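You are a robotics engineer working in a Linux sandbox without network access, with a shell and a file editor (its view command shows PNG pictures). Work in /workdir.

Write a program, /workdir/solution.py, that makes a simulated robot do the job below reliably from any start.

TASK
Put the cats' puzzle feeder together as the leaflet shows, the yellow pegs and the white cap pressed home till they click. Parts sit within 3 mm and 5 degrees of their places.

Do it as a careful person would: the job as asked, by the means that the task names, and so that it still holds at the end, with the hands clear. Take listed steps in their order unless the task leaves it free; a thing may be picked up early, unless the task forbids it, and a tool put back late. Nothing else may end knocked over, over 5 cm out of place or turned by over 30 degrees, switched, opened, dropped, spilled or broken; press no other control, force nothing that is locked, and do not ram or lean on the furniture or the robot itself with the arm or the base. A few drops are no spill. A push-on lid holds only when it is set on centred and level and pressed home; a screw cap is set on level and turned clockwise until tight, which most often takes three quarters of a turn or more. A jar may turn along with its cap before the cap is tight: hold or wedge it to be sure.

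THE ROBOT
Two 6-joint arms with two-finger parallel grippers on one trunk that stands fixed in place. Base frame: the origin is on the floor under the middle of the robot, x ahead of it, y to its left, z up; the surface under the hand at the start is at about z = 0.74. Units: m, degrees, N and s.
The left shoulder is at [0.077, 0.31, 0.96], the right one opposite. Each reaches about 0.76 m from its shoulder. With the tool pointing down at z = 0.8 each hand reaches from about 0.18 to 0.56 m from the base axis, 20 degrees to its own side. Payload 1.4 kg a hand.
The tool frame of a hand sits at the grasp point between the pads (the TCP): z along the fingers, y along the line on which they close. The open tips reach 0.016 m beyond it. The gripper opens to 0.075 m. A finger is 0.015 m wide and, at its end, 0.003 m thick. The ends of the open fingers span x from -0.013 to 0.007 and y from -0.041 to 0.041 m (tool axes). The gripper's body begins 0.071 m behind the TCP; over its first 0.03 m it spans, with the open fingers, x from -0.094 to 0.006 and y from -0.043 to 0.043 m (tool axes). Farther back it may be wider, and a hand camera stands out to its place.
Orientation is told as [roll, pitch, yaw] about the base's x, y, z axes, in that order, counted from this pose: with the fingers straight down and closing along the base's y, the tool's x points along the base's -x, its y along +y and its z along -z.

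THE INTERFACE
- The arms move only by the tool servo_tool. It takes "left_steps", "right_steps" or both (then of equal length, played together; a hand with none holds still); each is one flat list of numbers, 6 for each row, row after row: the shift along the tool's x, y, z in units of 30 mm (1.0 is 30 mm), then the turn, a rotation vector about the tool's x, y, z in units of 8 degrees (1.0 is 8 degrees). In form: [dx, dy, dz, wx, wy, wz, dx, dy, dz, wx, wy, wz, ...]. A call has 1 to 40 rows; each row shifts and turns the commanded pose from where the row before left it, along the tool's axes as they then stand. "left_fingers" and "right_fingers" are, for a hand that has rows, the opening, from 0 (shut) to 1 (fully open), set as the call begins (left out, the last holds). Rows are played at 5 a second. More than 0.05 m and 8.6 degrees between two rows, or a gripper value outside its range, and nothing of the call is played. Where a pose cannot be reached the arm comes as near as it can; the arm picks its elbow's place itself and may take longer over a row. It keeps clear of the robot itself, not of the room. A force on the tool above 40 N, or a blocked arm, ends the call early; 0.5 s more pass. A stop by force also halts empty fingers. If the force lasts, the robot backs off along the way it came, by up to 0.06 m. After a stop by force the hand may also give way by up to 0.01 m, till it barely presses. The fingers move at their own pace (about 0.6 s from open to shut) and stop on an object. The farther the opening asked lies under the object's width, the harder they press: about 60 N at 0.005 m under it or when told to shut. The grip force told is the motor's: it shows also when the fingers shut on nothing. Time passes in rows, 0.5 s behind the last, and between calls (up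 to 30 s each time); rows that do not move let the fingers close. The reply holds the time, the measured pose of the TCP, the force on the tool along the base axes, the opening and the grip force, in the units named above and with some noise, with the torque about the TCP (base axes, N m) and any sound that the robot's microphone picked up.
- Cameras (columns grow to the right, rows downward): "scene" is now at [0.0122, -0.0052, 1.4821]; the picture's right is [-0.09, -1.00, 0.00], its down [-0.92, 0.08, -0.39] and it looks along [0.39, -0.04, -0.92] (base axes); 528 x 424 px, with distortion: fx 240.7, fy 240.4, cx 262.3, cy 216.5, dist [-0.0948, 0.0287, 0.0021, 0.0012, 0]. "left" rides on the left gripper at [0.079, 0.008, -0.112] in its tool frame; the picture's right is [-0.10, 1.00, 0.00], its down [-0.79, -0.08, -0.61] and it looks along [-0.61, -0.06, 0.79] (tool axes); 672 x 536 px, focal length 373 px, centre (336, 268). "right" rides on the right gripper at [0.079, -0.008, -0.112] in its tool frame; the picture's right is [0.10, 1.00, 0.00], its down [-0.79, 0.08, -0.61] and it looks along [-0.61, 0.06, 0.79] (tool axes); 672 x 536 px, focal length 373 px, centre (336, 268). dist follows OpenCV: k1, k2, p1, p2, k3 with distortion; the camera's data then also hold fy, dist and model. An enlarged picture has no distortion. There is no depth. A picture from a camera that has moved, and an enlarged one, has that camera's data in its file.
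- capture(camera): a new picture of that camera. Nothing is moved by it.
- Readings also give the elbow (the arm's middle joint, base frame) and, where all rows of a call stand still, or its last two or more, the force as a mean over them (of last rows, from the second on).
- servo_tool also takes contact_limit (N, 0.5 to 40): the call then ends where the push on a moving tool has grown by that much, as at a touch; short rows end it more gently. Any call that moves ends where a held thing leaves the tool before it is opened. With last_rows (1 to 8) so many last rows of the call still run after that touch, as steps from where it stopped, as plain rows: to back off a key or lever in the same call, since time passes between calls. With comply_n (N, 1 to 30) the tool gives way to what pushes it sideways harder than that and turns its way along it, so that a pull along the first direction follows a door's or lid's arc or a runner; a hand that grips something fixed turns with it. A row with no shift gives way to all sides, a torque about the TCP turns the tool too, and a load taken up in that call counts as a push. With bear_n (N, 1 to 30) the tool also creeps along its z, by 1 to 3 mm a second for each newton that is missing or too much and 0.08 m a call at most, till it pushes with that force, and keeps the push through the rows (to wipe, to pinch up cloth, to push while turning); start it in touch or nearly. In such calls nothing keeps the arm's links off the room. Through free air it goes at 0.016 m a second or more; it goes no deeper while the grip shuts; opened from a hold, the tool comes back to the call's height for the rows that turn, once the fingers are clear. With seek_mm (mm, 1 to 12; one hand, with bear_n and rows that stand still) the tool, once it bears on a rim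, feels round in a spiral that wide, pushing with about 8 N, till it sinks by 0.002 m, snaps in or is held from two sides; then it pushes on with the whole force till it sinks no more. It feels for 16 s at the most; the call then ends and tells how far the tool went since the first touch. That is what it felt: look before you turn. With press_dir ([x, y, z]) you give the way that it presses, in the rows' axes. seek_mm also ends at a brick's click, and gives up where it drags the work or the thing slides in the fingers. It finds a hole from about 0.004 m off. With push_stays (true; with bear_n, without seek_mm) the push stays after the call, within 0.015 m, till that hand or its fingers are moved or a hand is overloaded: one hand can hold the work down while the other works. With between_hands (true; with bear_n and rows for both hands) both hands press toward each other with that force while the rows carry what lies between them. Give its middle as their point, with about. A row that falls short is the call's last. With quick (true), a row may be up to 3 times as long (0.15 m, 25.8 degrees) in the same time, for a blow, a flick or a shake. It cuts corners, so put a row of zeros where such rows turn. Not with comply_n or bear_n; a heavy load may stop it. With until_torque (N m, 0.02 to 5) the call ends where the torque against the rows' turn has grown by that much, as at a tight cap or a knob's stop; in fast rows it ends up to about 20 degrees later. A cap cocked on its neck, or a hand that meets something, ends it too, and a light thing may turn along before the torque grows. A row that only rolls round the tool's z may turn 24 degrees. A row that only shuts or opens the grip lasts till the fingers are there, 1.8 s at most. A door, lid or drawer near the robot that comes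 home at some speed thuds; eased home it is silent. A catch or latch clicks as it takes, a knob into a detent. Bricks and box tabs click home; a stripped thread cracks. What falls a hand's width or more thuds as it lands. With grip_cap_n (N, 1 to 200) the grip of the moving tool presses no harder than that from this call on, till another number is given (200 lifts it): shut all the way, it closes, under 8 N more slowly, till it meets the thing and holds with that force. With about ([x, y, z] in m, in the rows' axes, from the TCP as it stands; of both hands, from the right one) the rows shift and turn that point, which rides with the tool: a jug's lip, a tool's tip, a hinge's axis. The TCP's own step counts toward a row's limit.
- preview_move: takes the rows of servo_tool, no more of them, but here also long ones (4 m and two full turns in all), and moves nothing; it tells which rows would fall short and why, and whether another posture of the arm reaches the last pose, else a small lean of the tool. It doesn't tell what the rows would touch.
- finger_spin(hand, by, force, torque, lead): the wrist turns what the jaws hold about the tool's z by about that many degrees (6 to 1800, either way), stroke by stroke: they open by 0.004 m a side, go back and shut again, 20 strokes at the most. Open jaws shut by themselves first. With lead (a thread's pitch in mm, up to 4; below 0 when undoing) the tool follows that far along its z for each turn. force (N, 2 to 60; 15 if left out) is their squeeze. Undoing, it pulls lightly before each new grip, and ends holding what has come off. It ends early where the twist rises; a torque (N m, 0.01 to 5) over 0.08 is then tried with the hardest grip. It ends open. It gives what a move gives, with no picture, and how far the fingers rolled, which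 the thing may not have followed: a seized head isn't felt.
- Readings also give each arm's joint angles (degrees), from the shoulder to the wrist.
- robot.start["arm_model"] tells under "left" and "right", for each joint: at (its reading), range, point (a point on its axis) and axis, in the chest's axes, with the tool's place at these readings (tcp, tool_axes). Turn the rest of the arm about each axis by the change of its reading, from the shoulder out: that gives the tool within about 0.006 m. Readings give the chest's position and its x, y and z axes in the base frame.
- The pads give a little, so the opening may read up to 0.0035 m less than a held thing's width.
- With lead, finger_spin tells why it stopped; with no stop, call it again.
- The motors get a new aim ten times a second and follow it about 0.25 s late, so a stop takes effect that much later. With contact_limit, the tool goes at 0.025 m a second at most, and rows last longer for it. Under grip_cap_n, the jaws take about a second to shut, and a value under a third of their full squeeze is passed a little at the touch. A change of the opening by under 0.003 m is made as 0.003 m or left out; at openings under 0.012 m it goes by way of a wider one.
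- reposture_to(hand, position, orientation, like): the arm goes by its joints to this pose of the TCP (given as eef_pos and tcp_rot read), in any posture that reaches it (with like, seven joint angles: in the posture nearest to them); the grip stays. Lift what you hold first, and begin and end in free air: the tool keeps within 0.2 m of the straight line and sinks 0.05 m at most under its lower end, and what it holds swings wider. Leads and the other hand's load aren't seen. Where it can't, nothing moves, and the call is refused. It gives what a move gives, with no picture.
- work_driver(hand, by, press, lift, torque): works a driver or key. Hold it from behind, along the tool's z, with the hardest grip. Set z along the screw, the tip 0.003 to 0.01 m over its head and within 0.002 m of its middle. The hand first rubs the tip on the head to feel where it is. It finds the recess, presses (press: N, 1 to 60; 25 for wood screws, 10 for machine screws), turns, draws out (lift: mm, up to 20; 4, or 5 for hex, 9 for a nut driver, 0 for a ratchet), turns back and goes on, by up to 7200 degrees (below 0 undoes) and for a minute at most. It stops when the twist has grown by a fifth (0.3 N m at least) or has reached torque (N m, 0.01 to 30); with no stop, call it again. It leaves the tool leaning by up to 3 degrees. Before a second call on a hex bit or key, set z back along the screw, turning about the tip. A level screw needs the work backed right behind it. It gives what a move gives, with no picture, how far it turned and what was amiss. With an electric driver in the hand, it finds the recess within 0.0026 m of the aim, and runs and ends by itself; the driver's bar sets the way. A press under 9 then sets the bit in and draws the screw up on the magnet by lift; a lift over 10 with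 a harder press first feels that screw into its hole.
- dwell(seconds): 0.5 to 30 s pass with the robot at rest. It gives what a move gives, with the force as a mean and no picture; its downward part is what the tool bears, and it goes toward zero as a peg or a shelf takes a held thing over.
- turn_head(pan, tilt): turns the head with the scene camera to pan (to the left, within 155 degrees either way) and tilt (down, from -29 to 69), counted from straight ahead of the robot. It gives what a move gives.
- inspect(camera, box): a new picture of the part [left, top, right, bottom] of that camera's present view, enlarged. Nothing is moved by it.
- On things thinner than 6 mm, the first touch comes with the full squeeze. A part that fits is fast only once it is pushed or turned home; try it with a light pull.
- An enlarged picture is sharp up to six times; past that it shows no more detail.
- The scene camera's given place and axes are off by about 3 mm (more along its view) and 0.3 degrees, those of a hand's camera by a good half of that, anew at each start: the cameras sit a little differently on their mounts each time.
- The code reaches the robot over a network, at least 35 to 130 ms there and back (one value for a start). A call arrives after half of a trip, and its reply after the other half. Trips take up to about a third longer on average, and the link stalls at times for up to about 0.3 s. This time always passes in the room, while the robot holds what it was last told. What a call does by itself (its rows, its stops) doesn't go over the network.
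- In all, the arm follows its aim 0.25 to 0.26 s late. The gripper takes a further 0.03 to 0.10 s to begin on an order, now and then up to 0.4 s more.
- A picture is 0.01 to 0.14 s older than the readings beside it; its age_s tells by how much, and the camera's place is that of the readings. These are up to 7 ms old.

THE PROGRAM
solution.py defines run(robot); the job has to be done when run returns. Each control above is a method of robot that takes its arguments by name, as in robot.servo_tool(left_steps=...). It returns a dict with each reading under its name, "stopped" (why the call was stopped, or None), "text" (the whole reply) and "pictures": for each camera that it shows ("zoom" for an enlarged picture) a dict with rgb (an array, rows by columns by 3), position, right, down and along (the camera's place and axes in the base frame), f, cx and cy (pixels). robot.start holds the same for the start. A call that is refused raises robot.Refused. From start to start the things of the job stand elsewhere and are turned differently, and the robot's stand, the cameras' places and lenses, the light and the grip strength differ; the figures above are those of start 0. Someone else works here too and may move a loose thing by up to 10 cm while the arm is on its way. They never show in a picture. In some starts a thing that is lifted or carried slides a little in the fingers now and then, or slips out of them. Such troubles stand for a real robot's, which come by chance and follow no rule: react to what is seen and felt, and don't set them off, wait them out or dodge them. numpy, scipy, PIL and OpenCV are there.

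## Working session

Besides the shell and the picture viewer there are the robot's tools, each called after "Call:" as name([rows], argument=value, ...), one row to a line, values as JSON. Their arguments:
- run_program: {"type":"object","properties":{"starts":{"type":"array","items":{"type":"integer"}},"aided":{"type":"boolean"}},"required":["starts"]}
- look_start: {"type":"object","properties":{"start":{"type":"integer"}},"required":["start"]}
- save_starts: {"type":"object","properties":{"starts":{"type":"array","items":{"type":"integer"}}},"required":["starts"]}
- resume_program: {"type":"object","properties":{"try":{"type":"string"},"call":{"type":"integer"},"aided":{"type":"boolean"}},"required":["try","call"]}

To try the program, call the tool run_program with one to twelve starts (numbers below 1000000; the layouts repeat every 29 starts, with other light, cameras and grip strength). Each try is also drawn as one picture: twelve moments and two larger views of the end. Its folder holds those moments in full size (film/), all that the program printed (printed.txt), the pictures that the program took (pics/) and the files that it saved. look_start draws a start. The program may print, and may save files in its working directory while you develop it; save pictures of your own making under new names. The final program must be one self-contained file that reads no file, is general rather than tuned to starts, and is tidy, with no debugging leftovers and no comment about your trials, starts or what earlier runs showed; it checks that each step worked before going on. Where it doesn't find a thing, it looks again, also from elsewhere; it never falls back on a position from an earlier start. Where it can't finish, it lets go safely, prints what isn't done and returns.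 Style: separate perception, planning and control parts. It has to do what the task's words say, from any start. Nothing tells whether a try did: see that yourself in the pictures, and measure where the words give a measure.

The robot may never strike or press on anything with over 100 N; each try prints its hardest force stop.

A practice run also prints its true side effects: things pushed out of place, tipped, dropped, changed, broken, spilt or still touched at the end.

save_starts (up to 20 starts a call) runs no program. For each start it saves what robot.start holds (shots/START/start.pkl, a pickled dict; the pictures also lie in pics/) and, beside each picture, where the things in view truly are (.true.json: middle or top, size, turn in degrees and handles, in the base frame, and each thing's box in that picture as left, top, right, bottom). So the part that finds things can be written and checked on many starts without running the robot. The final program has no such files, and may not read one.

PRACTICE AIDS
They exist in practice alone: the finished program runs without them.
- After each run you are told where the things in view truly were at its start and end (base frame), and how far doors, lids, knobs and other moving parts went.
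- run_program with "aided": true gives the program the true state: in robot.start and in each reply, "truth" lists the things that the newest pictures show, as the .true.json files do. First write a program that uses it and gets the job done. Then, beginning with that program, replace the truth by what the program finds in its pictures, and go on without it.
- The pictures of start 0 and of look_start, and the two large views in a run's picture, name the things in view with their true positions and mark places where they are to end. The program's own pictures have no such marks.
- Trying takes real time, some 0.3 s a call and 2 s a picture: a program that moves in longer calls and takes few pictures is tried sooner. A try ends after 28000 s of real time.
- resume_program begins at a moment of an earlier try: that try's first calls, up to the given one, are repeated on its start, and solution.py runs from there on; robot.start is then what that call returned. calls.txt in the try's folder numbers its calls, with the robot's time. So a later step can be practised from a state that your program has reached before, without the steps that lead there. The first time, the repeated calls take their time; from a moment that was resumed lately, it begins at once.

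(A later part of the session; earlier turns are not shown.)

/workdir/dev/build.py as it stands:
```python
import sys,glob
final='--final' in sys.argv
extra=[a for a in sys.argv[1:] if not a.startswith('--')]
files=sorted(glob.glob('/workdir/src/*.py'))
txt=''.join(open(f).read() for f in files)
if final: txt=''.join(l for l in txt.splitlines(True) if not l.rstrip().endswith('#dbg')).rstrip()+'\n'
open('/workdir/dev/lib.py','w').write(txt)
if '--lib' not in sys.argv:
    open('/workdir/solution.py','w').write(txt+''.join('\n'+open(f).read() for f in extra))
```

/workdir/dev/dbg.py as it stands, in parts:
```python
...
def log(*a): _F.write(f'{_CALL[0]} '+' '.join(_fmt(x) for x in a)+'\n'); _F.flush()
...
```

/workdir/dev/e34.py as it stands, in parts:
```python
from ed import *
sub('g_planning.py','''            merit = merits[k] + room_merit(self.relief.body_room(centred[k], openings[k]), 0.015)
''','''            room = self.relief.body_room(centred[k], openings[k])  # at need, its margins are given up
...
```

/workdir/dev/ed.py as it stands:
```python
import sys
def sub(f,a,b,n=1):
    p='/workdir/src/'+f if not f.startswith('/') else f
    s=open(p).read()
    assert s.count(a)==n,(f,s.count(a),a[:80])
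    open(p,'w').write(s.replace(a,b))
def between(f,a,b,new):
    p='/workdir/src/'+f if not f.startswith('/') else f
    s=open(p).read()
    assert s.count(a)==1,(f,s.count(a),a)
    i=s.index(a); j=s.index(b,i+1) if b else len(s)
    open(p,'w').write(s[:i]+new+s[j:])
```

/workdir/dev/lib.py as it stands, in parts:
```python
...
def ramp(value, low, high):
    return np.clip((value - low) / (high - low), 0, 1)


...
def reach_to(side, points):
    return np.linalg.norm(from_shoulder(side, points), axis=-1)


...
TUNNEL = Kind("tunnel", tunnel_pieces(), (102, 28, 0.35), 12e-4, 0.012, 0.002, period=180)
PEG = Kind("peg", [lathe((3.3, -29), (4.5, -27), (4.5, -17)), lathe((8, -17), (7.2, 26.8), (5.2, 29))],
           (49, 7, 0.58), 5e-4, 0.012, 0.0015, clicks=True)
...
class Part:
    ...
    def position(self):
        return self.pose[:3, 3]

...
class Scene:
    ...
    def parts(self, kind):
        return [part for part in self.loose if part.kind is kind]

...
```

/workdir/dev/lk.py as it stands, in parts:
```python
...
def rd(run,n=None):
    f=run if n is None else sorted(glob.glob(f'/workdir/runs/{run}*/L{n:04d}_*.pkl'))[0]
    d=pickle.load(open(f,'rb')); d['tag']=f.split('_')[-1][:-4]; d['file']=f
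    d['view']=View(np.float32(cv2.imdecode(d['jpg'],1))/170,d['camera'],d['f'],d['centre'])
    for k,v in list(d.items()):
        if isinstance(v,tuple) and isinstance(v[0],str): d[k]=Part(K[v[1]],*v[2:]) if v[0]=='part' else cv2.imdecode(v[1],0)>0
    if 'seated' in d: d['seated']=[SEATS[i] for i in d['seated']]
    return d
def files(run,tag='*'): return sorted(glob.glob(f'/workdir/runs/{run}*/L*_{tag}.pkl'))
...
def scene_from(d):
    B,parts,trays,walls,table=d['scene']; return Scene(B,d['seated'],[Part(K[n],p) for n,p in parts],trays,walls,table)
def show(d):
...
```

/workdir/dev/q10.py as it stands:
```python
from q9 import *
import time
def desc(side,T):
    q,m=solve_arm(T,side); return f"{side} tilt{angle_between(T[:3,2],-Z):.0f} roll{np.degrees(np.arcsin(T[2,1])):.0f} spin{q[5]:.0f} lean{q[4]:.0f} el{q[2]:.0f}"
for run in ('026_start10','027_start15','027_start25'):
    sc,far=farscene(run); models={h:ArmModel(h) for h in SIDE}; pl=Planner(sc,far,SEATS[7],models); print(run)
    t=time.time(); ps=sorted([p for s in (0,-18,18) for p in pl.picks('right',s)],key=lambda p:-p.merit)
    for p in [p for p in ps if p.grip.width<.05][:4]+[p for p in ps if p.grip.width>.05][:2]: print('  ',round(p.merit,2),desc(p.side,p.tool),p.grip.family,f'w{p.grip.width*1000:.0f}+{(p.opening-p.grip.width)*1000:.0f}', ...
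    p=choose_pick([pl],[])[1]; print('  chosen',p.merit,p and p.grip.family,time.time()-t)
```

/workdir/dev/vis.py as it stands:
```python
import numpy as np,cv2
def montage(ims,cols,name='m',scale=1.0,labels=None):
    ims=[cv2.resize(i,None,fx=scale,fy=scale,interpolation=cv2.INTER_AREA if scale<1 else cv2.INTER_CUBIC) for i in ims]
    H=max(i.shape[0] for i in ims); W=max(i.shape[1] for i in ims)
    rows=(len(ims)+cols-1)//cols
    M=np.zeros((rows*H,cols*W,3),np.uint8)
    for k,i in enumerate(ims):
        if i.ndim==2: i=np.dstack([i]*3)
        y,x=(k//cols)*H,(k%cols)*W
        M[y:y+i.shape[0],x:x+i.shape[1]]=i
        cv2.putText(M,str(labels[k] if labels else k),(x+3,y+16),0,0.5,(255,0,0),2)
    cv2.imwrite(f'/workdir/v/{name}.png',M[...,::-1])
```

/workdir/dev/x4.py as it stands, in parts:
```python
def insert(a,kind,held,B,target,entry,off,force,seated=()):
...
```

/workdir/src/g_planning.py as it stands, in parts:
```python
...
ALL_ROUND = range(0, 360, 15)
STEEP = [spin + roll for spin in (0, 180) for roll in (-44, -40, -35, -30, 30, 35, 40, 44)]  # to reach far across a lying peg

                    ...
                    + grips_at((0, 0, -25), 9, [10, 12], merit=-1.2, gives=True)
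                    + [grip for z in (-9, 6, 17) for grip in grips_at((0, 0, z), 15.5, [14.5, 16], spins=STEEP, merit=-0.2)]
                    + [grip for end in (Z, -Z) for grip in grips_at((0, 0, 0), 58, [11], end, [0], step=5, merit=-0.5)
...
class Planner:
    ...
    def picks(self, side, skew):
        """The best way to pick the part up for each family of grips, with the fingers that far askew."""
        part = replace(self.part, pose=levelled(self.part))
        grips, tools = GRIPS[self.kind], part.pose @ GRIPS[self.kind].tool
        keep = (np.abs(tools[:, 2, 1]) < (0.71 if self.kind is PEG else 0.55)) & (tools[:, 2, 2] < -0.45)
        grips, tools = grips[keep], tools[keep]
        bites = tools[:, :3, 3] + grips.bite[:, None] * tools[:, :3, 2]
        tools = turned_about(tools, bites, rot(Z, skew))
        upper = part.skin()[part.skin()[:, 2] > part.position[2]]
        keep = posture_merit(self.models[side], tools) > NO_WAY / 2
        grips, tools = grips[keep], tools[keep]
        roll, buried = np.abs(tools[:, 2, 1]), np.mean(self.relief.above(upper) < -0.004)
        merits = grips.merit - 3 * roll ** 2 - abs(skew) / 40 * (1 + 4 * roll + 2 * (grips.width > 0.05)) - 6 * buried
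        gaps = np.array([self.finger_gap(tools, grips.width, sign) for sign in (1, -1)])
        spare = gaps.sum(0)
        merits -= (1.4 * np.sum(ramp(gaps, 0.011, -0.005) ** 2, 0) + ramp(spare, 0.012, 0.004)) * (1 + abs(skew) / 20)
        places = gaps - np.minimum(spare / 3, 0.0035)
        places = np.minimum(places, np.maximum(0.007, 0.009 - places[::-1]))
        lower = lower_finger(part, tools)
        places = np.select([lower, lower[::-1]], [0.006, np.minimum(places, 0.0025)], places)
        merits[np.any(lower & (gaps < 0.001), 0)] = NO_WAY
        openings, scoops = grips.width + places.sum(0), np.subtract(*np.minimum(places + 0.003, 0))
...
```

Call:
run_program(starts=[1030,44,73,102], aided=true)

```text
start 1030: the program ran to its end; ended at 127 s after 92 calls; force stops 0; side effects: none; picture: runs/033_start1030/film.png
truly, at the start (base frame, m): puzzle board middle [0.501, -0.063, 0.773], turned -150.0 degrees; treat cup middle [0.478, 0.17, 0.764], turned 100.0 degrees; cup lid middle [0.326, 0.282, 0.754], turned 180.0 degrees; treat cup middle [0.525, 0.364, 0.758], turned 84.0 degrees; cup lid middle [0.589, 0.223, 0.76], turned -87.0 degrees; treat cup middle [0.628, 0.362, 0.758], turned -110.0 degrees; cup lid middle [0.566, 0.289, 0.76], turned 8.0 degrees; paddle spinner middle [0.576, -0.483, 0.76], turned 102.0 degrees; puzzle peg middle [0.407, -0.353, 0.747], turned 165.0 degrees; puzzle peg middle [0.482, -0.531, 0.753], turned 13.0 degrees; axle cap middle [0.37, -0.471, 0.749], turned 133.0 degrees; spinner board middle [0.573, -0.443, 0.75], turned -88.0 degrees; cup board middle [0.58, 0.225, 0.743], turned -90.0 degrees
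truly, at the end (base frame, m): puzzle board middle [0.501, -0.063, 0.773], turned -150.0 degrees; treat cup middle [0.478, 0.17, 0.764], turned 100.0 degrees; cup lid middle [0.326, 0.282, 0.754], turned 180.0 degrees; treat cup middle [0.525, 0.364, 0.758], turned 84.0 degrees; cup lid middle [0.589, 0.223, 0.76], turned -87.0 degrees; treat cup middle [0.628, 0.362, 0.758], turned -110.0 degrees; cup lid middle [0.566, 0.289, 0.76], turned 8.0 degrees; paw tunnel middle [0.315, 0.084, 0.767], turned 62.0 degrees; paddle spinner middle [0.57, -0.481, 0.76], turned 101.0 degrees; puzzle peg middle [0.407, -0.353, 0.747], turned 165.0 degrees; puzzle peg middle [0.477, -0.528, 0.753], turned 10.0 degrees; puzzle peg middle [0.597, -0.388, 0.777], turned 1.0 degrees; puzzle peg middle [0.758, -0.512, 0.748], turned -61.0 degrees; axle cap middle [0.37, -0.471, 0.749], turned 133.0 degrees

start 44: the program ran to its end; ended at 125 s after 91 calls; force stops 0; side effects: none; picture: runs/033_start44/film.png
truly, at the start (base frame, m): puzzle board middle [0.501, -0.063, 0.773], turned -150.0 degrees; treat cup middle [0.478, 0.17, 0.764], turned 100.0 degrees; cup lid middle [0.326, 0.282, 0.754], turned 180.0 degrees; treat cup middle [0.525, 0.364, 0.758], turned 84.0 degrees; cup lid middle [0.589, 0.223, 0.76], turned -87.0 degrees; treat cup middle [0.628, 0.362, 0.758], turned -110.0 degrees; cup lid middle [0.566, 0.289, 0.76], turned 8.0 degrees; paddle spinner middle [0.576, -0.483, 0.76], turned 102.0 degrees; puzzle peg middle [0.407, -0.353, 0.747], turned 165.0 degrees; puzzle peg middle [0.482, -0.531, 0.753], turned 13.0 degrees; puzzle peg middle [0.725, -0.501, 0.748], turned -17.0 degrees; axle cap middle [0.37, -0.471, 0.749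], turned 133.0 degrees; spinner board middle [0.573, -0.443, 0.75], turned -88.0 degrees; cup board middle [0.58, 0.225, 0.743], turned -90.0 degrees
truly, at the end (base frame, m): puzzle board middle [0.501, -0.063, 0.773], turned -150.0 degrees; treat cup middle [0.478, 0.17, 0.764], turned 100.0 degrees; cup lid middle [0.326, 0.282, 0.754], turned 180.0 degrees; treat cup middle [0.525, 0.364, 0.758], turned 84.0 degrees; cup lid middle [0.589, 0.223, 0.76], turned -87.0 degrees; treat cup middle [0.628, 0.362, 0.758], turned -110.0 degrees; cup lid middle [0.566, 0.289, 0.76], turned 8.0 degrees; paw tunnel middle [0.323, 0.082, 0.767], turned 64.0 degrees; paddle spinner middle [0.573, -0.483, 0.76], turned 102.0 degrees; puzzle peg middle [0.407, -0.353, 0.747], turned 165.0 degrees; puzzle peg middle [0.479, -0.53, 0.753], turned 11.0 degrees; puzzle peg middle [0.599, -0.39, 0.777], turned 2.0 degrees; puzzle peg middle [0.753, -0.511, 0.748], turned 160.0 degrees; axle cap middle [0.37, -0.471, 0.749], turned 133.0 degrees

start 73: the program ran to its end; ended at 111 s after 84 calls; force stops 0; side effects: none; picture: runs/033_start73/film.png
truly, at the start (base frame, m): puzzle board middle [0.501, -0.063, 0.773], turned -150.0 degrees; treat cup middle [0.478, 0.17, 0.764], turned 100.0 degrees; cup lid middle [0.326, 0.282, 0.754], turned 180.0 degrees; treat cup middle [0.525, 0.364, 0.758], turned 84.0 degrees; cup lid middle [0.589, 0.223, 0.76], turned -87.0 degrees; treat cup middle [0.628, 0.362, 0.758], turned -110.0 degrees; cup lid middle [0.566, 0.289, 0.76], turned 8.0 degrees; paw tunnel middle [0.678, -0.423, 0.777], turned -49.0 degrees; paddle spinner middle [0.576, -0.483, 0.76], turned 102.0 degrees; puzzle peg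 middle [0.407, -0.353, 0.747], turned 165.0 degrees; puzzle peg middle [0.482, -0.531, 0.753], turned 13.0 degrees; puzzle peg middle [0.602, -0.39, 0.777], turned 2.0 degrees; puzzle peg middle [0.725, -0.501, 0.748], turned -17.0 degrees; axle cap middle [0.37, -0.471, 0.749], turned 133.0 degrees; spinner board middle [0.573, -0.443, 0.75], turned -88.0 degrees; cup board middle [0.58, 0.225, 0.743], turned -90.0 degrees
truly, at the end (base frame, m): puzzle board middle [0.501, -0.063, 0.773], turned -150.0 degrees; treat cup middle [0.478, 0.17, 0.764], turned 100.0 degrees; cup lid middle [0.326, 0.282, 0.754], turned 180.0 degrees; treat cup middle [0.525, 0.364, 0.758], turned 84.0 degrees; cup lid middle [0.589, 0.223, 0.76], turned -87.0 degrees; treat cup middle [0.628, 0.362, 0.758], turned -110.0 degrees; cup lid middle [0.566, 0.289, 0.76], turned 8.0 degrees; paw tunnel middle [0.326, 0.077, 0.767], turned 85.0 degrees; paddle spinner middle [0.576, -0.483, 0.76], turned 102.0 degrees; puzzle peg middle [0.407, -0.353, 0.747], turned 165.0 degrees; puzzle peg middle [0.482, -0.531, 0.753], turned 11.0 degrees; puzzle peg middle [0.602, -0.39, 0.777], turned 2.0 degrees; puzzle peg middle [0.778, -0.513, 0.748], turned -135.0 degrees; axle cap middle [0.37, -0.471, 0.749], turned 133.0 degrees

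start 102: the program ran to its end; ended at 125 s after 91 calls; force stops 0; side effects: none; picture: runs/033_start102/film.png
truly, at the start (base frame, m): puzzle board middle [0.501, -0.063, 0.773], turned -150.0 degrees; treat cup middle [0.478, 0.17, 0.764], turned 100.0 degrees; cup lid middle [0.326, 0.282, 0.754], turned 180.0 degrees; treat cup middle [0.525, 0.364, 0.758], turned 84.0 degrees; cup lid middle [0.589, 0.223, 0.76], turned -87.0 degrees; treat cup middle [0.628, 0.362, 0.758], turned -110.0 degrees; cup lid middle [0.566, 0.289, 0.76], turned 8.0 degrees; paw tunnel middle [0.678, -0.423, 0.777], turned -49.0 degrees; paddle spinner middle [0.576, -0.483, 0.76], turned 102.0 degrees; puzzle peg middle [0.407, -0.353, 0.747], turned 165.0 degrees; puzzle peg middle [0.482, -0.531, 0.753], turned 13.0 degrees; puzzle peg middle [0.602, -0.39, 0.777], turned 2.0 degrees; puzzle peg middle [0.725, -0.501, 0.748], turned -17.0 degrees; axle cap middle [0.37, -0.471, 0.749], turned 133.0 degrees; spinner board middle [0.573, -0.443, 0.75], turned -88.0 degrees; cup board middle [0.58, 0.225, 0.743], turned -90.0 degrees
truly, at the end (base frame, m): puzzle board middle [0.501, -0.063, 0.773], turned -150.0 degrees; treat cup middle [0.478, 0.17, 0.764], turned 100.0 degrees; cup lid middle [0.326, 0.282, 0.754], turned 180.0 degrees; treat cup middle [0.525, 0.364, 0.758], turned 84.0 degrees; cup lid middle [0.589, 0.223, 0.76], turned -87.0 degrees; treat cup middle [0.628, 0.362, 0.758], turned -110.0 degrees; cup lid middle [0.566, 0.289, 0.76], turned 8.0 degrees; paw tunnel middle [0.327, 0.095, 0.767], turned -120.0 degrees; paddle spinner middle [0.57, -0.481, 0.76], turned 101.0 degrees; puzzle peg middle [0.407, -0.353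, 0.747], turned 165.0 degrees; puzzle peg middle [0.477, -0.528, 0.753], turned 10.0 degrees; puzzle peg middle [0.597, -0.388, 0.777], turned 1.0 degrees; puzzle peg middle [0.761, -0.513, 0.748], turned -25.0 degrees; axle cap middle [0.37, -0.471, 0.749], turned 133.0 degrees
```

```bash
cd /workdir && for s in 1030 44 73 102; do echo "=== $s"; sed -n '/BENCH/,$p' runs/033_start$s/log.txt | grep -E "PEG|RESULT|down|slow|grip|!" | sed -E 's/\(0, 0, (-?[0-9]+), 0, 9, 0, ([^)]*)\)/z\1 \2/' | cut -c1-170 | head -20; done
```

```text
=== 1030
70 PEG [727.6 -508.8 747.7] r 699.45 axis -90.90 90.33
78   down [1.2 -1.4 1.5]
79   slow 0.90 [-1.4 -0.1 -6.3]
80 RESULT FAIL -4.2 right r0.69 tilt45 spin89 lean10 m12 el45 roll-44 z17 16, -80, 14 +8 sc0 the right fingers shut to 0.0009 m instead of 0.0155 m
92 PEG [761.0 -520.7 747.5] r 734.91 axis -95.17 90.26
=== 44
69 PEG [718.5 -507.5 747.6] r 690.43 axis -91.10 90.38
77   down [1.0 3.6 0.3]
78   slow 0.80 [4.9 0.9 2.9]
79 RESULT FAIL -4.1 right r0.68 tilt44 spin85 lean-4 m12 el46 roll-44 z-9 16, -90, 14 +8 sc0 the right fingers shut to 0.0008 m instead of 0.0155 m
91 PEG [746.8 -517.5 747.5] r 720.43 axis -94.91 90.29
=== 73
70 PEG [727.6 -501.5 747.5] r 697.32 axis -91.80 90.26
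73 RESULT FAIL -4.3 right r0.68 tilt44 spin86 lean-3 m10 el42 roll-44 z17 16, -90, 14 +8 sc0 otherwise
84 PEG [617.3 -400.4 767.4] r 566.25 axis 154.86 84.27
=== 102
69 PEG [727.3 -503.5 747.4] r 697.64 axis -91.35 90.46
77   down [0.9 0.0 1.4]
78   slow 0.00 [-3.2 0.7 -9.0]
79 RESULT FAIL -4.4 right r0.69 tilt44 spin-88 lean3 m10 el42 roll44 z6 16, 90, 14 +8 sc0 the right fingers shut to 0.0000 m instead of 0.0155 m
91 PEG [762.8 -516.2 747.4] r 735.32 axis -96.55 90.28
```

```bash
cd /workdir && python3 - <<'EOF'
import sys; sys.path.insert(0,'/workdir/dev')
from ed import *
sub('g_planning.py','(-44, -40, -35, -30, 30, 35, 40, 44)]','(-41, -38, -35, -30, 30, 35, 38, 41)]')
sub('g_planning.py','(0.71 if self.kind is PEG','(0.67 if self.kind is PEG')
sub('g_planning.py','15.5, [14.5, 16], spins=STEEP','15.5, [15.5], spins=STEEP')
sub('g_planning.py','''        merits = grips.merit - 3 * roll ** 2 - abs(skew) / 40 * (1 + 4 * roll + 2 * (grips.width > 0.05)) - 6 * buried
''','''        merits = (grips.merit - 3 * roll ** 2 - ramp(roll, 0.58, 0.66) - 6 * buried
                  - abs(skew) / 40 * (1 + 4 * roll + 2 * (grips.width > 0.05)))
''')
EOF
python3 dev/build.py dev/dbg.py dev/bench2.py --lib; python3 dev/build.py dev/dbg.py dev/bench2.py; cd dev; python3 q10.py | grep -v "^   "; python3 lk.py 033_start73 70 73 84 c=3 s=.6
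```

```text
026_start10
  chosen -1.809256822424325 (0, 0, 17, 0, 9, 0, 15.5, -60, 0) 4.260565757751465
027_start15
  chosen -3.4892130359754483 (0, 0, -9, 0, 9, 0, 15.5, -80, 8) 1.034667730331421
027_start25
  chosen -2.5076742650656874 (0, 0, 6, 0, 9, 0, 15.5, -70, 10) 2.4693515300750732
```

View /workdir/v/m.png

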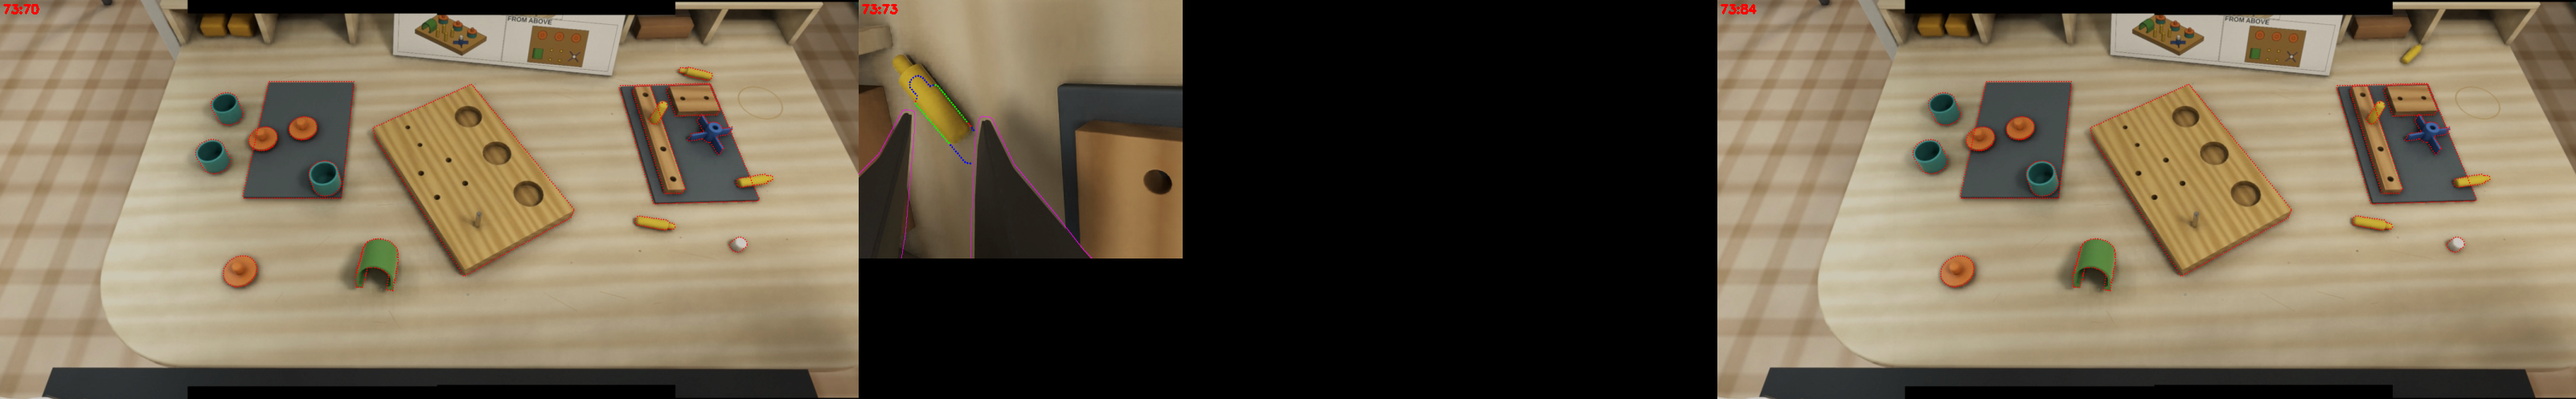

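```bash
cd /workdir && grep -E "SETBACK|PICK|ONWARD|DRAG|grip|reached|!" runs/027_start21/log.txt | sed -n '/tunnel/,$p' | cut -c1-200 | head -24; cd dev; cat z3.py; python3 lk.py 027_start21 385 388 390 408 c=2 s=.6 2>&1 | tail -3
```

```text
387 PICK tunnel [669.8 -567.0 767.4] t 38.14 merit -2.31 right r0.64 tilt42 spin15 lean14 m11 el45 (25, -21, 2, -9, 0, 0, 10, 80, 0) w3+14 scoop0
394   reached r [0.8 -0.2 0.2 | 0.0 0.1 0.6] along -0.16
395   grip 5.10
397     ! ['stopped in row 2 (right hand): the held thing left the tool; the commanded pose is now the measured one'] stopped in row 2 (right hand): the held thing left the tool; the commanded pose is
397 SETBACK the tunnel slipped out
408 SETBACK no tunnel can be reached
416 SETBACK no tunnel can be reached
424 SETBACK no tunnel can be reached
432 SETBACK no tunnel can be reached
440 SETBACK no tunnel can be reached
448 SETBACK no tunnel can be reached
456 SETBACK no tunnel can be reached
464 SETBACK no tunnel can be reached
472 SETBACK no tunnel can be reached
480 SETBACK no tunnel can be reached
from lk import *
import lib
from p1 import desc
sc=scene_from(rd(sys.argv[1],int(sys.argv[2]))); seat=next_seat(sc); models={h:ArmModel(h) for h in SIDE}
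for part in sc.parts(seat.kind):
    pl=Planner(sc,part,seat,models); print(part.position.round(3),round(part.tilt),round(heading(part.pose[:3,2])))
    for skew in (0,-20,20):
        ps=sorted([p for s in SIDE for p in pl.picks(s,skew)],key=lambda p:-p.merit)
        for p in ps[:5]: print('  ',skew,round(p.merit,2),desc(p.side,p.tool),p.grip.family,f'w{p.grip.width*1000:.0f}+{(p.opening-p.grip.width)*1000:.0f}')
    ims.append(show(rd(glob.glob(f'/workdir/runs/{run}/L{int(x):04d}_*.pkl')[0]))); lab.append(run[4:].replace('start','')+':'+x)
                       ~~~~~~~~~~~~~~~~~~~~~~~~~~~~~~~~~~~~~~~~~~~~~~~~~~~~~^^^
IndexError: list index out of range
```

```bash
cd /workdir/dev; awk '$1>=387 && $1<=408' ../runs/027_start21/log.txt | cut -c1-180; python3 - <<'EOF'
from lk import *
ims=[]
for f in files('027_start21'):
    n=int(f.split('/L')[-1][:4])
    if 380<=n<=408:
        d=rd(f); im=show(d); print(n,d['tag'],im.shape)
        if d['tag']=='survey':
            im=im[:im.shape[0]//2,-im.shape[1]//3:]
            sc=scene_from(d); print([(p.position.round(3),round(p.tilt),reach_to('right',p.position).round(3)) for p in sc.parts(TUNNEL)])
        ims.append(cv2.resize(im,(480,400)))
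montage(ims,4,scale=1)
EOF
python3 z3.py 027_start21 408
```

```text
387 SURVEY real 787 cpu 118 sim 485 [364.8 -36.7] -9.80 seated 6 loose 7 trays 4
387 PICK tunnel [669.8 -567.0 767.4] t 38.14 merit -2.31 right r0.64 tilt42 spin15 lean14 m11 el45 (25, -21, 2, -9, 0, 0, 10, 80, 0) w3+14 scoop0
390   part tunnel [3.2 1.6 3.0] turn 3.52 score 0.93
391     go r [-3.0 1.0 -12.2 | 0.6 1.1 0.6] w 16.70
392   check tunnel [1.2 -0.3 0.6] turn 0.71 score 0.89
393     go r [2.6 -1.0 10.3 | -0.4 -0.9 0.1] w 16.70
394     go r [0.8 -0.2 2.2 | -0.1 -0.1 -0.1] w 16.70
394   reached r [0.8 -0.2 0.2 | 0.0 0.1 0.6] along -0.16
395   grip 5.10
396     go r [-3.9 0.7 -11.5 | 0.5 0.9 -0.3] w 4.80
397     ! ['stopped in row 2 (right hand): the held thing left the tool; the commanded pose is now the measured one'] stopped in row 2 (right hand): the held thing left the tool; t
397 SETBACK the tunnel slipped out
398   let go z 101.71
408 SURVEY real 829 cpu 126 sim 515 [364.7 -36.7] -9.81 seated 6 loose 7 trays 4
408 SETBACK no tunnel can be reached
387 survey (828, 1786, 3)
[(array([ 0.67 , -0.567,  0.767]), 38, np.float64(0.666))]
390 part (536, 672, 3)
392 check (536, 672, 3)
408 survey (828, 1786, 3)
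[(array([ 0.703, -0.656,  0.767]), 105, np.float64(0.735))]
[ 0.703 -0.656  0.767] 105 27
```

View /workdir/v/m.png

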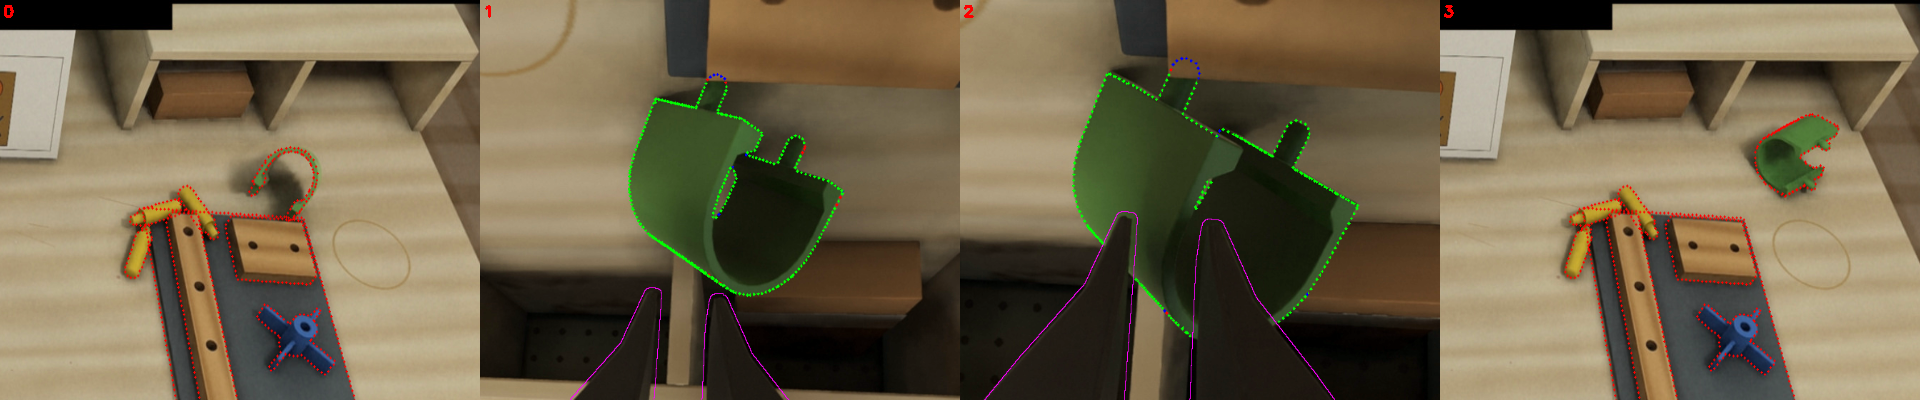

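```bash
cd /workdir && python3 dev/build.py dev/dbg.py && cp -r src src_bak_034
cat > dev/sm.sh <<'EOF'
#!/bin/bash
# summary of a run: dev/sm.sh 034
for d in /workdir/runs/$1_start*; do echo "=== ${d##*start}: $(tail -1 $d/printed.txt | cut -c1-100)"; grep -E "SETBACK|Traceback|HEMMED" $d/log.txt | cut -c1-130 | awk '{k=$0; sub(/^[0-9]+ /,"",k); if(k!=p) print "   " $0; p=k}' | head -14; done
EOF
chmod +x dev/sm.sh
```

```text
(no output)
```

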